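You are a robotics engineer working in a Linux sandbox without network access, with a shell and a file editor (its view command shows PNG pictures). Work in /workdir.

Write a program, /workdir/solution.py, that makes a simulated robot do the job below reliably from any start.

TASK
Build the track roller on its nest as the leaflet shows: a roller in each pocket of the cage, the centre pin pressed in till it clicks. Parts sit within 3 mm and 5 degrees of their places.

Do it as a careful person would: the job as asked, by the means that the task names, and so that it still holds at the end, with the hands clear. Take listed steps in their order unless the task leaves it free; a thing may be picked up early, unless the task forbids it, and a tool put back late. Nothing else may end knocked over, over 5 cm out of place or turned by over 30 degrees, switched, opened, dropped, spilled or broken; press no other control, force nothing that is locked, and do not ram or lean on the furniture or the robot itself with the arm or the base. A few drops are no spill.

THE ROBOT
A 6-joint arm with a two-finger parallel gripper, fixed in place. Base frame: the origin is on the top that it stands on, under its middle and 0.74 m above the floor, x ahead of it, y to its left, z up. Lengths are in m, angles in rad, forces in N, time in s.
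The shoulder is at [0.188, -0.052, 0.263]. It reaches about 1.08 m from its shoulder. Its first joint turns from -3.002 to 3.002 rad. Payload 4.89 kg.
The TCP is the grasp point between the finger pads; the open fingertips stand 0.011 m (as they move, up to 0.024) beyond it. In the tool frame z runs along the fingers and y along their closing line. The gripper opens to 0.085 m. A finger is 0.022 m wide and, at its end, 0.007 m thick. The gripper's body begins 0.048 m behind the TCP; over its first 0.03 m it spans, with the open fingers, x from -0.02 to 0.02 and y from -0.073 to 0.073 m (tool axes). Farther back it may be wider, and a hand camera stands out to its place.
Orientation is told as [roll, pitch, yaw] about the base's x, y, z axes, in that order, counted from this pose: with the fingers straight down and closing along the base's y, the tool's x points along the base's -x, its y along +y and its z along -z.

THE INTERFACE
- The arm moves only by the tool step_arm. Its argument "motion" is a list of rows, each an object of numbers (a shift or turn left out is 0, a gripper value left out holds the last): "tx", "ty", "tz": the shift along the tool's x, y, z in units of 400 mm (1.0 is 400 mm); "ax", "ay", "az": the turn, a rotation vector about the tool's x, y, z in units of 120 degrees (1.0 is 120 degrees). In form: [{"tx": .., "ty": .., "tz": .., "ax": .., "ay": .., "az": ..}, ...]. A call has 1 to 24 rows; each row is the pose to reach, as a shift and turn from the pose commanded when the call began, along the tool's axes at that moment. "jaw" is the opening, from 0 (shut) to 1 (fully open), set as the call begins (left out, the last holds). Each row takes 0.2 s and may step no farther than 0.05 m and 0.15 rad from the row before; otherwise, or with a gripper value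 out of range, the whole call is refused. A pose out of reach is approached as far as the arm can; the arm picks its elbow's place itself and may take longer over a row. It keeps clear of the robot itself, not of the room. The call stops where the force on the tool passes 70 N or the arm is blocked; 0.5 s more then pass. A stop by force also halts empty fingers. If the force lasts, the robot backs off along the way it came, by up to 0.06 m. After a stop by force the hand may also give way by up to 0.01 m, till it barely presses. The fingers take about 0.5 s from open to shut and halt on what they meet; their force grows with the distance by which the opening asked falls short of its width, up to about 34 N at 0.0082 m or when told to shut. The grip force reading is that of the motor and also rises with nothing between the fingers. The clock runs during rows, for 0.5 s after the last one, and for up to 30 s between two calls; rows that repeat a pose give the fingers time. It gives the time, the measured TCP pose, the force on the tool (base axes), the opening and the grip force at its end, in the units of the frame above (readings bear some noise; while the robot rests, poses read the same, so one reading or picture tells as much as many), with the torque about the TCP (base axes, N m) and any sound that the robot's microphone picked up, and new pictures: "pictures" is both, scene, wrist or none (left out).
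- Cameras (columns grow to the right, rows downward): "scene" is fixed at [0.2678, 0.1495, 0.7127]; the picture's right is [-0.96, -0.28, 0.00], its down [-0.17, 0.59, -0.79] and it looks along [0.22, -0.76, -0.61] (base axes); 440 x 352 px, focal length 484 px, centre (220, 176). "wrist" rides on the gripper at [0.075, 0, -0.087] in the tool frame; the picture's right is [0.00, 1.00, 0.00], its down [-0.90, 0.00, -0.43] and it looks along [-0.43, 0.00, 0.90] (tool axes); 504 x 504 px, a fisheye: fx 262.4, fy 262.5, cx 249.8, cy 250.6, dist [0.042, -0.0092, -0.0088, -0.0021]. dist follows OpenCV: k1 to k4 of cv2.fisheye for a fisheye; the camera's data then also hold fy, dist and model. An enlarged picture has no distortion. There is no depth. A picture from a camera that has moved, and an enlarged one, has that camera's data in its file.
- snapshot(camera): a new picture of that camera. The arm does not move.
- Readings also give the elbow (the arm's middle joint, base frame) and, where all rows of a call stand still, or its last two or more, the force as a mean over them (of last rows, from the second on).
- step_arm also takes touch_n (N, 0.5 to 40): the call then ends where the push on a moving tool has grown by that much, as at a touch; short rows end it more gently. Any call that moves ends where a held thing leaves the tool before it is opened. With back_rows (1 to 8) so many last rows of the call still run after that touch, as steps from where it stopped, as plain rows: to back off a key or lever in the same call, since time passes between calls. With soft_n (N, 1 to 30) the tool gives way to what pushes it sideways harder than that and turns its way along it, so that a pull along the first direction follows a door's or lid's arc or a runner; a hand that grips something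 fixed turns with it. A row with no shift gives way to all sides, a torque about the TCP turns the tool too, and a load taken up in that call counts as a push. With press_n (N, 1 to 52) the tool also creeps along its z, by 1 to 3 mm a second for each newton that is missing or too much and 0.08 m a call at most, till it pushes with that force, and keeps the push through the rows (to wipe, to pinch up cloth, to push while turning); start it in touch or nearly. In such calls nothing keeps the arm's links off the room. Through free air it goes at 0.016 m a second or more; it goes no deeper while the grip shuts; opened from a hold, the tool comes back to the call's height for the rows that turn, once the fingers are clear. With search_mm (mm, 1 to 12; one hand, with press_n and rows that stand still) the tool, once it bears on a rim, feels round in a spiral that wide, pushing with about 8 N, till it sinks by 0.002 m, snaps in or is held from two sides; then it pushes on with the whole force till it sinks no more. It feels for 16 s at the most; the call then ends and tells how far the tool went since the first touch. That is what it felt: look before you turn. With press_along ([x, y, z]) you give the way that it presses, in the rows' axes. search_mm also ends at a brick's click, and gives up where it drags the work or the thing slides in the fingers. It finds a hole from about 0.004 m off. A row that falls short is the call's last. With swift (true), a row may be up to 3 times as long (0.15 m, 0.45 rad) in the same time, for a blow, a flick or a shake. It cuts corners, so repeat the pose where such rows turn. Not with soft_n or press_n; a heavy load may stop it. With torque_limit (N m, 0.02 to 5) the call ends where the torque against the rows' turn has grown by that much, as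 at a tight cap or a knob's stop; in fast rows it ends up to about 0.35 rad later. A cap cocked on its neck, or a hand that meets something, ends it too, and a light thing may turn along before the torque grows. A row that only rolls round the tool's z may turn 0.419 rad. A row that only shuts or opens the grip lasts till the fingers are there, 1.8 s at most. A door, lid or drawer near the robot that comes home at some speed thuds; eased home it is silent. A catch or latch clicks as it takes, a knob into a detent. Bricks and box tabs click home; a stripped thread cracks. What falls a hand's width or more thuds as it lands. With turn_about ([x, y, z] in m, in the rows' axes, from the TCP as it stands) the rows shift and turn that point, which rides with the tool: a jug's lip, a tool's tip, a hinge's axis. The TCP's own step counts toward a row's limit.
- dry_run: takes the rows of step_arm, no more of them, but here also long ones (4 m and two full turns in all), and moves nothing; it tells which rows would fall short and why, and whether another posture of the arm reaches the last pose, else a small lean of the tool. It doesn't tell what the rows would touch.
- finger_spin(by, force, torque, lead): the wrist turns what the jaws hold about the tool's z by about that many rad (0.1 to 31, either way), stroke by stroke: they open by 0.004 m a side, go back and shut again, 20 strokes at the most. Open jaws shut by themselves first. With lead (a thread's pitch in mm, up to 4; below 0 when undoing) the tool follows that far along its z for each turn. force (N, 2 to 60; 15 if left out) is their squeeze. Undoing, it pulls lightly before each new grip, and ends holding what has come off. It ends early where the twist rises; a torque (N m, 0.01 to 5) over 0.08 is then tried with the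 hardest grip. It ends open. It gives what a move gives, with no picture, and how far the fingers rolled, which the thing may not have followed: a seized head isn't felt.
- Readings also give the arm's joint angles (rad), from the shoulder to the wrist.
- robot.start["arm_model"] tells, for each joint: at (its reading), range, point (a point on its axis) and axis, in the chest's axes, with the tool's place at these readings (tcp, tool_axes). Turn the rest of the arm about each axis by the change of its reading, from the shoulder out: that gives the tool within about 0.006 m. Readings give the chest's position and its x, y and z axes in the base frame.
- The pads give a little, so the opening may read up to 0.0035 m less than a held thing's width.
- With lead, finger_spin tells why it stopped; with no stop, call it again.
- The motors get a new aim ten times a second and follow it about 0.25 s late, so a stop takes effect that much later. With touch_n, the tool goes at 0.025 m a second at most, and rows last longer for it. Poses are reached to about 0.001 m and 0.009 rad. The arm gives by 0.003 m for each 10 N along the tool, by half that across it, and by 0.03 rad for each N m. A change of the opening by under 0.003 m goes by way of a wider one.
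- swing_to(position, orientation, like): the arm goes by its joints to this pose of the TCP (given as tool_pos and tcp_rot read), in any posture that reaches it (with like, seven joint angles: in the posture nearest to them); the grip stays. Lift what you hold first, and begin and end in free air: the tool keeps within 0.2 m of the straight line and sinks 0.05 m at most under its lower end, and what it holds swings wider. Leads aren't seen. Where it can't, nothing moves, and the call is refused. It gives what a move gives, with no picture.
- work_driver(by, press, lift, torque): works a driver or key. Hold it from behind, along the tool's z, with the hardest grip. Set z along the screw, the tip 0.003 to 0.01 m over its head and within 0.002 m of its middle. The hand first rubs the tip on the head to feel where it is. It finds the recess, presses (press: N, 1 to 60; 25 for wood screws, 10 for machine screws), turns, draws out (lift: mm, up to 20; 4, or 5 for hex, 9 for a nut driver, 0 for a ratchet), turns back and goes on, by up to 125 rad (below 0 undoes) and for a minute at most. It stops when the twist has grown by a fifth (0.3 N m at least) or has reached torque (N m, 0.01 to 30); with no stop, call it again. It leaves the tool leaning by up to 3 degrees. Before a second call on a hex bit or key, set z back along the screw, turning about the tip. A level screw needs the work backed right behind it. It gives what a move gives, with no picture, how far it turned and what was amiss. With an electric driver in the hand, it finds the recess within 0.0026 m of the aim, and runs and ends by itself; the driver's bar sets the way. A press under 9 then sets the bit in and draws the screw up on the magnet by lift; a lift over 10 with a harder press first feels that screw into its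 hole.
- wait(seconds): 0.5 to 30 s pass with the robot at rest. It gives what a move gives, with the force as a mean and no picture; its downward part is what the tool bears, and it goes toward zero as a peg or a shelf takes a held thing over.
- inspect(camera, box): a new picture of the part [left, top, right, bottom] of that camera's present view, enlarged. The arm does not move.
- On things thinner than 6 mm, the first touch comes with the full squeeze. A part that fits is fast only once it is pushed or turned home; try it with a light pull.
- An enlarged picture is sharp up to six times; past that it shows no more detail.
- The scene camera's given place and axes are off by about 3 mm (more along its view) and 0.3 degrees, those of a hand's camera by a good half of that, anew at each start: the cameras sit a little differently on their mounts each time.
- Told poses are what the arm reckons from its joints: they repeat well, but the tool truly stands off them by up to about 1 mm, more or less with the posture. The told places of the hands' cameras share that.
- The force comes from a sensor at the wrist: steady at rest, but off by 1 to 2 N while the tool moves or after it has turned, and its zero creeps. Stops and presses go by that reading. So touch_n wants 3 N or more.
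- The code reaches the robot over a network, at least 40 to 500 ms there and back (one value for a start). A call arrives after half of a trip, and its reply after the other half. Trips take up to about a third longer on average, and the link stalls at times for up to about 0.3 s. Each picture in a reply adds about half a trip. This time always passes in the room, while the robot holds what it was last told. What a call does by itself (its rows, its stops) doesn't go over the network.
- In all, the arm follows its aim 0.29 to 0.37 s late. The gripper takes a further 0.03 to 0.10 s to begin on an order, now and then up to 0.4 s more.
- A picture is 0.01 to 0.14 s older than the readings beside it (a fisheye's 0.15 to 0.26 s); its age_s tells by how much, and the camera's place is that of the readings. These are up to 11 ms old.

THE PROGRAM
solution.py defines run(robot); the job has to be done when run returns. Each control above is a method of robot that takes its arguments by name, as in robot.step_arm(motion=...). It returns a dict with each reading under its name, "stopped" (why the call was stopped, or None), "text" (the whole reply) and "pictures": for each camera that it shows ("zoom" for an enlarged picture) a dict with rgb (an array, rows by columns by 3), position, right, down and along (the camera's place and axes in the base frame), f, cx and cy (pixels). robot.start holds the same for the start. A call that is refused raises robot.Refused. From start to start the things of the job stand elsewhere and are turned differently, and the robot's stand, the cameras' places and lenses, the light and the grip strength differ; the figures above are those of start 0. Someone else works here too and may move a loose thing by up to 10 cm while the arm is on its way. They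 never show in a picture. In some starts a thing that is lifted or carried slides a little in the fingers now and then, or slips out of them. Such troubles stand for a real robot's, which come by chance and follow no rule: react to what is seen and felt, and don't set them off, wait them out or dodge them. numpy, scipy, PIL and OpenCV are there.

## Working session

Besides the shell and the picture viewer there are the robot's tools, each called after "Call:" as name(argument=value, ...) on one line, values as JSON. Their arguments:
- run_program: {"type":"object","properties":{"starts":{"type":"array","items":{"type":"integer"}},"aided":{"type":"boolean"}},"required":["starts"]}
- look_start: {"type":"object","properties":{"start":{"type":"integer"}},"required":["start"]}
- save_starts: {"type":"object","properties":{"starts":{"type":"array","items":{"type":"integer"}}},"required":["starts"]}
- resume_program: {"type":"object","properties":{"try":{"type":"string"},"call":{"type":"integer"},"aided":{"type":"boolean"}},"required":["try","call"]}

Start 0 reads:
clock: 0.0
tool_pos: [-0.1091, -0.7683, 0.3539]
tcp_rot: [0.0, 0.0, 0.0]
wrist_force: [0.0, 0.0, 0.0]
wrist_torque: [0.0, 0.0, 0.0]
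opening: 0.0852
gripper_force: 0.1
joint angles: [-1.958, 0.73, 0.0, 0.799, 1.531, 1.571, -1.96]
elbow: [-0.0412, -0.265, 0.58]
chest position: [0.0001, 0.0, 0.2631]
chest axes: [[1.0, 0.0, 0.0], [0.0, 1.0, 0.0], [0.0, 0.0, 1.0]]
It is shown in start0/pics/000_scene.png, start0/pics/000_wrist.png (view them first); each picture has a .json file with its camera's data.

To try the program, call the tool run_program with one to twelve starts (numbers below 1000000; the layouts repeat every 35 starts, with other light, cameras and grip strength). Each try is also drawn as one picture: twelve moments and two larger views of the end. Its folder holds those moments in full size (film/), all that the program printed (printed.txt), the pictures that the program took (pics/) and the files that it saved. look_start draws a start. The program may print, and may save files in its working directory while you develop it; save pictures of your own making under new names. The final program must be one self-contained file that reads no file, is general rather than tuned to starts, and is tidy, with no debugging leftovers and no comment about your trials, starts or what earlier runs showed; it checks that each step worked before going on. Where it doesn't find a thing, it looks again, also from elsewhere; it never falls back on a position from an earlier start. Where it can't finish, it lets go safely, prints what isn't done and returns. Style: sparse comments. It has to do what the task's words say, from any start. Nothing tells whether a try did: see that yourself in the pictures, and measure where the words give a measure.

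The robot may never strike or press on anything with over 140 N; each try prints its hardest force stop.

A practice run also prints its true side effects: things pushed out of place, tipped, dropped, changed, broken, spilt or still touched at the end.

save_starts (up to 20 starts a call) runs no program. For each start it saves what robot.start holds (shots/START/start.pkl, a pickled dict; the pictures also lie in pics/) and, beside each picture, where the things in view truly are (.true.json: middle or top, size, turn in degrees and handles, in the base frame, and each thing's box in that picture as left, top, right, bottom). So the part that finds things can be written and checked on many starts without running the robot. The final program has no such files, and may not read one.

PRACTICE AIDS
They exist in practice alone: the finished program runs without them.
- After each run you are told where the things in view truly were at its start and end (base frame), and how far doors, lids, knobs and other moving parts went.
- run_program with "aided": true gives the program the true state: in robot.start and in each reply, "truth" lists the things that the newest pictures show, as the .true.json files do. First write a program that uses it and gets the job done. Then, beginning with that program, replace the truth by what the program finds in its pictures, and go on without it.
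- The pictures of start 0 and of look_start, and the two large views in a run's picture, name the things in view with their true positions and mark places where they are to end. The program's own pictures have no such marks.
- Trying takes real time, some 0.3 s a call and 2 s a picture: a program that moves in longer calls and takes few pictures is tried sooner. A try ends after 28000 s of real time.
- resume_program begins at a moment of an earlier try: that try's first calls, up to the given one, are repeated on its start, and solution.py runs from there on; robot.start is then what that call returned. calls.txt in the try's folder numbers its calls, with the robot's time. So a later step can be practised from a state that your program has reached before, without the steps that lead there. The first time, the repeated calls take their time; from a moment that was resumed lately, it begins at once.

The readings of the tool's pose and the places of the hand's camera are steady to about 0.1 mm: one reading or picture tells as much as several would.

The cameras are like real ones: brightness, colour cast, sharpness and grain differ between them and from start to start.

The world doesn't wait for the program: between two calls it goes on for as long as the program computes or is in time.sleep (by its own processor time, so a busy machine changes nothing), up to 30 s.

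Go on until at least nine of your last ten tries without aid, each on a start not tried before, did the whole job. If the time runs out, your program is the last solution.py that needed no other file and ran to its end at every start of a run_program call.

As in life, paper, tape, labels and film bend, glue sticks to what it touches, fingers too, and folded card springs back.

```bash
cd /workdir; ls -laR . | head -50; cat start0/pics/*.json; nproc; python3 -c "import cv2, scipy, numpy; print(cv2.__version__, scipy.__version__, numpy.__version__)"
```

```text
.:
total 16
drwxr-xr-x  4 agent agent 4096 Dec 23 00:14 .
drwxr-xr-x 22 root  root  4096 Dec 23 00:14 ..
drwxr-xr-x  2 agent agent 4096 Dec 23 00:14 pics
drwxr-xr-x  3 agent agent 4096 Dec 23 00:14 start0

./pics:
total 8
drwxr-xr-x 2 agent agent 4096 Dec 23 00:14 .
drwxr-xr-x 4 agent agent 4096 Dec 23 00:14 ..

./start0:
total 12
drwxr-xr-x 3 agent agent 4096 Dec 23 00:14 .
drwxr-xr-x 4 agent agent 4096 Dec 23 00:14 ..
drwxr-xr-x 2 agent agent 4096 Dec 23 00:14 pics

./start0/pics:
total 636
drwxr-xr-x 2 agent agent   4096 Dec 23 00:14 .
drwxr-xr-x 3 agent agent   4096 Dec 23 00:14 ..
-rw-r--r-- 1 agent agent    197 Jan  1  1970 000_scene.json
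-rw-r--r-- 1 agent agent 259133 Jan  1  1970 000_scene.png
-rw-r--r-- 1 agent agent    276 Jan  1  1970 000_wrist.json
-rw-r--r-- 1 agent agent 370497 Jan  1  1970 000_wrist.png
{"position": [0.2678, 0.1495, 0.7127], "right": [-0.9612, -0.2757, 0.0], "down": [-0.1691, 0.5894, -0.79], "along": [0.2178, -0.7593, -0.6132], "f": 483.6, "cx": 220.0, "cy": 176.0, "age_s": 0.051}{"position": [-0.1828, -0.7687, 0.4416], "right": [-0.0004, 1.0, -0.0016], "down": [0.9025, 0.0011, 0.4306], "along": [0.4306, -0.0012, -0.9025], "f": 262.4, "cx": 249.8, "cy": 250.6, "fy": 262.5, "dist": [0.042, -0.0092, -0.0088, -0.0021], "model": "fisheye", "age_s": 0.193}2
4.12.0 1.16.1 2.3.5
```

View /workdir/start0/pics/000_scene.png

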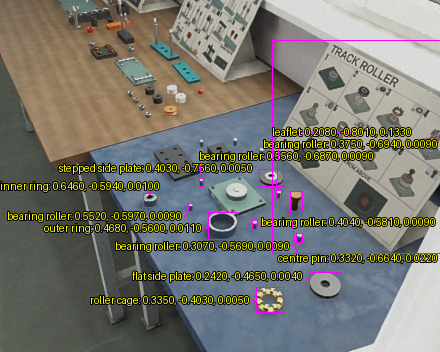

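View /workdir/start0/pics/000_wrist.png

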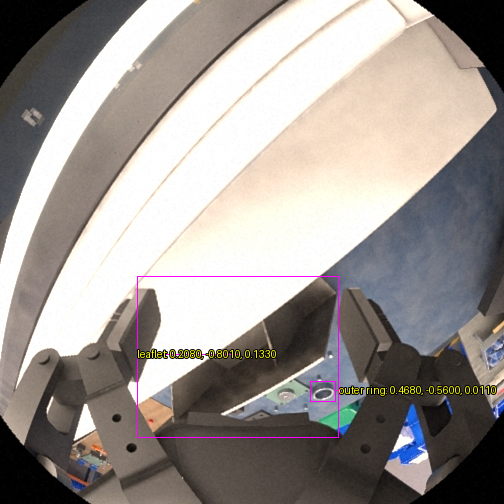

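Call:
save_starts(starts=[0,1,2,3,4,5,6,7,8,9,10,11,12,13,14,15,16,17,18,19])

```text
shots/0: start.pkl, pics/000_scene.true.json, pics/000_wrist.true.json
shots/1: start.pkl, pics/000_scene.true.json, pics/000_wrist.true.json
shots/2: start.pkl, pics/000_scene.true.json, pics/000_wrist.true.json
shots/3: start.pkl, pics/000_scene.true.json, pics/000_wrist.true.json
shots/4: start.pkl, pics/000_scene.true.json, pics/000_wrist.true.json
shots/5: start.pkl, pics/000_scene.true.json, pics/000_wrist.true.json
shots/6: start.pkl, pics/000_scene.true.json, pics/000_wrist.true.json
shots/7: start.pkl, pics/000_scene.true.json, pics/000_wrist.true.json
shots/8: start.pkl, pics/000_scene.true.json, pics/000_wrist.true.json
shots/9: start.pkl, pics/000_scene.true.json, pics/000_wrist.true.json
shots/10: start.pkl, pics/000_scene.true.json, pics/000_wrist.true.json
shots/11: start.pkl, pics/000_scene.true.json, pics/000_wrist.true.json
shots/12: start.pkl, pics/000_scene.true.json, pics/000_wrist.true.json
shots/13: start.pkl, pics/000_scene.true.json, pics/000_wrist.true.json
shots/14: start.pkl, pics/000_scene.true.json, pics/000_wrist.true.json
shots/15: start.pkl, pics/000_scene.true.json, pics/000_wrist.true.json
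shots/16: start.pkl, pics/000_scene.true.json, pics/000_wrist.true.json
shots/17: start.pkl, pics/000_scene.true.json, pics/000_wrist.true.json
shots/18: start.pkl, pics/000_scene.true.json, pics/000_wrist.true.json
shots/19: start.pkl, pics/000_scene.true.json, pics/000_wrist.true.json
```

Call:
look_start(start=1)

```text
clock: 0.0
tool_pos: [0.3409, -0.3962, 0.3168]
tcp_rot: [0.0, 0.0, 0.0]
wrist_force: [0.0, 0.0, 0.0]
wrist_torque: [0.0, 0.0, 0.0]
opening: 0.0853
gripper_force: 0.0
joint angles: [-1.234, -0.007, 0.0, 1.915, 1.908, 1.571, -1.234]
elbow: [0.0661, 0.005, 0.6882]
chest position: [0.0, -0.0001, 0.263]
chest axes: [[1.0, 0.0, 0.0], [0.0, 1.0, 0.0], [0.0, 0.0, 1.0]]
pictures: runs/002_start1/pics/000_scene.png, runs/002_start1/pics/000_wrist.png
```

```bash
cd /workdir; cat shots/0/pics/000_scene.true.json; echo; python3 -c "
import pickle
d=pickle.load(open('shots/0/start.pkl','rb'))
for k,v in d.items():
    if k!='pictures': print(k,v)
print({c:{k:(v if k!='rgb' else v.shape) for k,v in p.items()} for c,p in d['pictures'].items()})
for i in range(20):
    d=pickle.load(open(f'shots/{i}/start.pkl','rb'))
    print(i,d['tool_pos'],d['tcp_rot'],d['pictures']['scene']['position'],d['pictures']['scene']['along'],d['pictures']['scene']['f'],d['pictures']['scene']['rgb'].shape,d['pictures']['wrist']['f'])
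"
```

```text
{"time_s": 0.0, "things": [{"name": "stepped side plate", "centre": [0.403, -0.756, 0.005], "size": [0.057, 0.057, 0.01], "yaw": -64.0, "tilt": 0, "foot_top_z": [0.0, 0.011], "box": [259, 169, 283, 186]}, {"name": "roller cage", "centre": [0.335, -0.403, 0.005], "size": [0.049, 0.049, 0.01], "yaw": 64.0, "tilt": 0, "foot_top_z": [0.0, 0.01], "box": [256, 287, 283, 312]}, {"name": "inner ring", "centre": [0.646, -0.594, 0.01], "size": [0.03, 0.03, 0.02], "yaw": 57.0, "tilt": 0, "foot_top_z": [0.0, 0.02], "box": [143, 193, 157, 207]}, {"name": "outer ring", "centre": [0.468, -0.56, 0.011], "size": [0.06, 0.06, 0.022], "yaw": 67.0, "tilt": 0, "foot_top_z": [0.0, 0.022], "box": [208, 212, 237, 239]}, {"name": "flat side plate", "centre": [0.242, -0.465, 0.004], "size": [0.057, 0.057, 0.008], "yaw": -33.0, "tilt": 0, "foot_top_z": [0.0, 0.008], "box": [309, 272, 341, 299]}, {"name": "bearing roller", "centre": [0.404, -0.581, 0.009], "size": [0.01, 0.01, 0.018], "yaw": -65.0, "tilt": 0, "foot_top_z": [0.0, 0.018], "box": [252, 220, 257, 229]}, {"name": "bearing roller", "centre": [0.556, -0.687, 0.009], "size": [0.01, 0.01, 0.018], "yaw": 177.0, "tilt": 0, "foot_top_z": [0.0, 0.018], "box": [199, 178, 203, 186]}, {"name": "bearing roller", "centre": [0.552, -0.597, 0.009], "size": [0.01, 0.01, 0.018], "yaw": -97.0, "tilt": 0, "foot_top_z": [0.0, 0.018], "box": [188, 203, 193, 211]}, {"name": "bearing roller", "centre": [0.375, -0.694, 0.009], "size": [0.01, 0.01, 0.018], "yaw": 166.0, "tilt": 0, "foot_top_z": [0.0, 0.018], "box": [276, 190, 281, 199]}, {"name": "bearing roller", "centre": [0.307, -0.569, 0.009], "size": [0.01, 0.01, 0.018], "yaw": -20.0, "tilt": 0, "foot_top_z": [0.0, 0.018], "box": [296, 233, 302, 242]}, {"name": "centre pin", "centre": [0.332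, -0.664, 0.022], "size": [0.025, 0.025, 0.043], "yaw": 113.0, "tilt": 0, "foot_top_z": [0.0, 0.043], "box": [290, 191, 302, 211]}, {"name": "leaflet", "centre": [0.208, -0.801, 0.133], "size": [0.42, 0.193, 0.265], "yaw": 136.0, "tilt": 0, "foot_top_z": [0.0, 0.265], "box": [272, 40, 440, 253]}]}
stopped None
text clock: 0.0
tool_pos: [-0.1091, -0.7683, 0.3539]
tcp_rot: [0.0, 0.0, 0.0]
wrist_force: [0.0, 0.0, 0.0]
wrist_torque: [0.0, 0.0, 0.0]
opening: 0.0852
gripper_force: 0.1
joint angles: [-1.958, 0.73, 0.0, 0.799, 1.531, 1.571, -1.96]
elbow: [-0.0412, -0.265, 0.58]
chest position: [0.0001, 0.0, 0.2631]
chest axes: [[1.0, 0.0, 0.0], [0.0, 1.0, 0.0], [0.0, 0.0, 1.0]]
clock 0.0
tool_pos [-0.1091, -0.7683, 0.3539]
tcp_rot [0.0, 0.0, 0.0]
wrist_force [0.0, 0.0, 0.0]
wrist_torque [0.0, 0.0, 0.0]
opening 0.0852
gripper_force 0.1
joint angles [-1.958, 0.73, 0.0, 0.799, 1.531, 1.571, -1.96]
elbow [-0.0412, -0.265, 0.58]
chest position [0.0001, 0.0, 0.2631]
chest axes [[1.0, 0.0, 0.0], [0.0, 1.0, 0.0], [0.0, 0.0, 1.0]]
arm_model {'at': [-1.95878, 0.72972, 0.0, 0.80023, 1.52996, 1.5708, -1.95931], 'range': [[-2.96706, 2.96706], [-1.65806, 1.95477], [0.0, 0.0], [0.03491, 2.86234], [-1.15192, 4.76475], [-2.96706, 2.96706], [-3.05433, 3.05433]], 'point': [[0.06, 0.0, 0.0], [0.1877, -0.0522, 0.0], [0.1877, -0.0522, 0.0], [-0.0407, -0.2649, 0.3168], [-0.1889, -0.6275, 0.3328], [-0.0713, -0.6755, 0.3328], [-0.1092, -0.7681, 0.2328]], 'axis': [[0.0, 0.0, 1.0], [0.9257, -0.3783, 0.0], [0.0, 0.0, 0.0], [0.9257, -0.3783, 0.0], [-0.9257, 0.3783, 0.0], [0.3783, 0.9257, 0.0], [-0.0001, 0.0, -1.0]], 'slides': [False, False, False, False, False, False, False], 'tcp': [-0.1092, -0.7681, 0.0908], 'tool_axes': [[-1.0, -0.0005, 0.0001], [-0.0005, 1.0, 0.0], [-0.0001, 0.0, -1.0]]}
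{'scene': {'position': array([0.2678, 0.1495, 0.7127]), 'right': array([-0.9612, -0.2757,  0.    ]), 'down': array([-0.1691,  0.5894, -0.79  ]), 'along': array([ 0.2178, -0.7593, -0.6132]), 'f': 483.6, 'cx': 220.0, 'cy': 176.0, 'age_s': 0.051, 'rgb': (352, 440, 3)}, 'wrist': {'position': array([-0.1828, -0.7687,  0.4416]), 'right': array([-4.0e-04,  1.0e+00, -1.6e-03]), 'down': array([0.9025, 0.0011, 0.4306]), 'along': array([ 0.4306, -0.0012, -0.9025]), 'f': 262.4, 'cx': 249.8, 'cy': 250.6, 'fy': 262.5, 'dist': array([ 0.042 , -0.0092, -0.0088, -0.0021]), 'model': 'fisheye', 'age_s': 0.193, 'rgb': (504, 504, 3)}}
0 [-0.1091, -0.7683, 0.3539] [0.0, 0.0, 0.0] [0.2678 0.1495 0.7127] [ 0.2178 -0.7593 -0.6132] 483.6 (352, 440, 3) 262.4
1 [0.3409, -0.3962, 0.3168] [0.0, 0.0, 0.0] [ 0.5389 -1.0661  0.7659] [-0.0644  0.6959 -0.7153] 421.9 (352, 440, 3) 262.4
2 [0.466, -0.2948, 0.2536] [0.001, 0.003, 0.004] [-0.2669 -0.46    0.3182] [ 0.9832 -0.0031 -0.1823] 468.0 (352, 440, 3) 262.4
3 [0.1163, -0.4606, 0.3323] [0.0, 0.0, -0.002] [-0.3458 -0.5119  0.3146] [ 0.9834  0.0737 -0.1661] 475.2 (352, 440, 3) 262.4
4 [0.4013, -0.2422, 0.3368] [-0.002, 0.0, 0.001] [ 1.2838 -0.3709  0.7882] [-0.6849 -0.067  -0.7255] 409.9 (352, 440, 3) 262.4
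5 [0.4356, -0.3075, 0.3321] [0.0, 0.0, 0.0] [ 1.3614 -0.3577  0.6592] [-0.7241  0.3535 -0.5922] 429.4 (352, 440, 3) 262.4
6 [0.4193, 0.1239, 0.2777] [0.0, 0.0, 0.0] [ 0.4006 -0.4048  1.0457] [ 0.2194  0.0739 -0.9728] 475.4 (352, 440, 3) 262.4
7 [0.4204, -0.2124, 0.266] [0.0, 0.0, 0.0] [-0.0172 -0.2205  0.4876] [ 0.8354  0.3088 -0.4546] 427.6 (352, 440, 3) 262.4
8 [0.5522, -0.1702, 0.2501] [0.001, 0.0, 0.0] [ 0.5207 -0.9782  0.7431] [ 0.033   0.7003 -0.7131] 445.0 (352, 440, 3) 262.4
9 [0.4907, 0.0451, 0.2577] [-0.001, 0.0, 0.0] [ 0.6373 -1.1152  0.7759] [-0.0346  0.7261 -0.6868] 483.6 (352, 440, 3) 262.4
10 [0.5714, 0.0473, 0.3149] [0.0, 0.0, 0.0] [ 0.5257 -1.0842  0.8329] [-0.0367  0.6861 -0.7265] 483.6 (352, 440, 3) 262.4
11 [0.47, -0.1013, 0.2481] [0.0, 0.0, 0.002] [ 1.2126 -0.5228  0.6446] [-0.8198  0.072  -0.5681] 428.3 (352, 440, 3) 262.4
12 [0.0563, -0.5159, 0.2915] [-0.002, 0.0, 0.0] [-0.2912 -0.1979  0.4843] [ 0.8494 -0.3713 -0.3751] 483.6 (352, 440, 3) 262.4
13 [0.3566, -0.5034, 0.246] [0.002, 0.0, 0.0] [ 0.9552 -1.2227  0.5027] [-0.4343  0.7967 -0.4203] 427.4 (352, 440, 3) 262.4
14 [0.1831, -0.4745, 0.3207] [0.002, 0.0, 0.0] [-0.2512 -0.4497  0.4366] [ 0.9378  0.001  -0.3472] 458.0 (352, 440, 3) 262.4
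15 [0.481, -0.1305, 0.325] [0.003, -0.002, 0.0] [ 0.6603 -1.0564  0.8146] [ 3.000e-04  7.201e-01 -6.939e-01] 467.6 (352, 440, 3) 262.4
16 [0.2162, -0.5883, 0.2873] [0.0, 0.0, 0.0] [ 1.28   -0.5146  0.7123] [-0.7804  0.0463 -0.6236] 451.1 (352, 440, 3) 262.4
17 [0.4797, -0.0651, 0.2861] [0.0, 0.0, 0.0] [ 0.8025 -1.0236  0.6616] [-0.2618  0.7413 -0.618 ] 413.6 (352, 440, 3) 262.4
18 [0.4518, -0.312, 0.2768] [0.0, 0.002, 0.002] [-0.1818 -0.0376  0.3167] [ 0.8566 -0.4491 -0.254 ] 483.6 (352, 440, 3) 262.4
19 [0.1984, -0.3972, 0.2979] [0.002, 0.0, 0.0] [-0.2246 -0.4339  0.4597] [ 0.9206 -0.0459 -0.3877] 483.6 (352, 440, 3) 262.4
```

View /workdir/runs/002_start1/pics/000_scene.png

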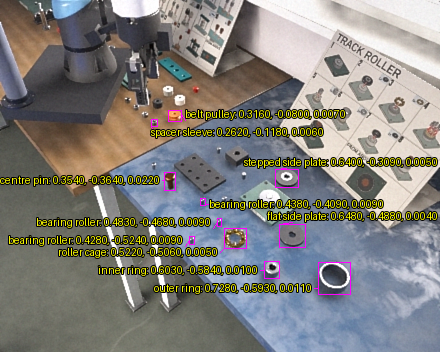

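View /workdir/runs/002_start1/pics/000_wrist.png

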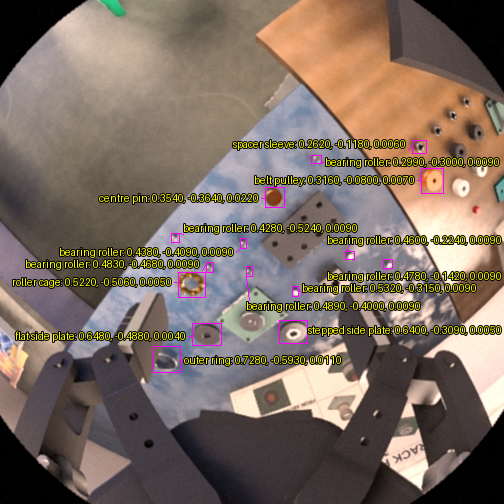

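Call:
save_starts(starts=[20,21,22,23,24,25,26,27,28,29,30,31,32,33,34,35,36,70])

```text
shots/20: start.pkl, pics/000_scene.true.json, pics/000_wrist.true.json
shots/21: start.pkl, pics/000_scene.true.json, pics/000_wrist.true.json
shots/22: start.pkl, pics/000_scene.true.json, pics/000_wrist.true.json
shots/23: start.pkl, pics/000_scene.true.json, pics/000_wrist.true.json
shots/24: start.pkl, pics/000_scene.true.json, pics/000_wrist.true.json
shots/25: start.pkl, pics/000_scene.true.json, pics/000_wrist.true.json
shots/26: start.pkl, pics/000_scene.true.json, pics/000_wrist.true.json
shots/27: start.pkl, pics/000_scene.true.json, pics/000_wrist.true.json
shots/28: start.pkl, pics/000_scene.true.json, pics/000_wrist.true.json
shots/29: start.pkl, pics/000_scene.true.json, pics/000_wrist.true.json
shots/30: start.pkl, pics/000_scene.true.json, pics/000_wrist.true.json
shots/31: start.pkl, pics/000_scene.true.json, pics/000_wrist.true.json
shots/32: start.pkl, pics/000_scene.true.json, pics/000_wrist.true.json
shots/33: start.pkl, pics/000_scene.true.json, pics/000_wrist.true.json
shots/34: start.pkl, pics/000_scene.true.json, pics/000_wrist.true.json
shots/35: start.pkl, pics/000_scene.true.json, pics/000_wrist.true.json
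shots/36: start.pkl, pics/000_scene.true.json, pics/000_wrist.true.json
shots/70: start.pkl, pics/000_scene.true.json, pics/000_wrist.true.json
```

```bash
cd /workdir; mkdir -p tmp; cat > tmp/mont.py <<'E'
import pickle,numpy as np,cv2
for k in range(3):
    ims=[]
    for i in range(k*12,k*12+12):
        d=pickle.load(open(f'shots/{i}/start.pkl','rb'))
        im=d['pictures']['scene']['rgb'][:,:,::-1].copy()
        cv2.putText(im,str(i),(5,25),0,0.9,(0,255,255),2)
        ims.append(im)
    cv2.imwrite(f'tmp/m{k}.png',np.vstack([np.hstack(ims[r*4:r*4+4]) for r in range(3)]))
E
python3 tmp/mont.py
```

```text
(no output)
```

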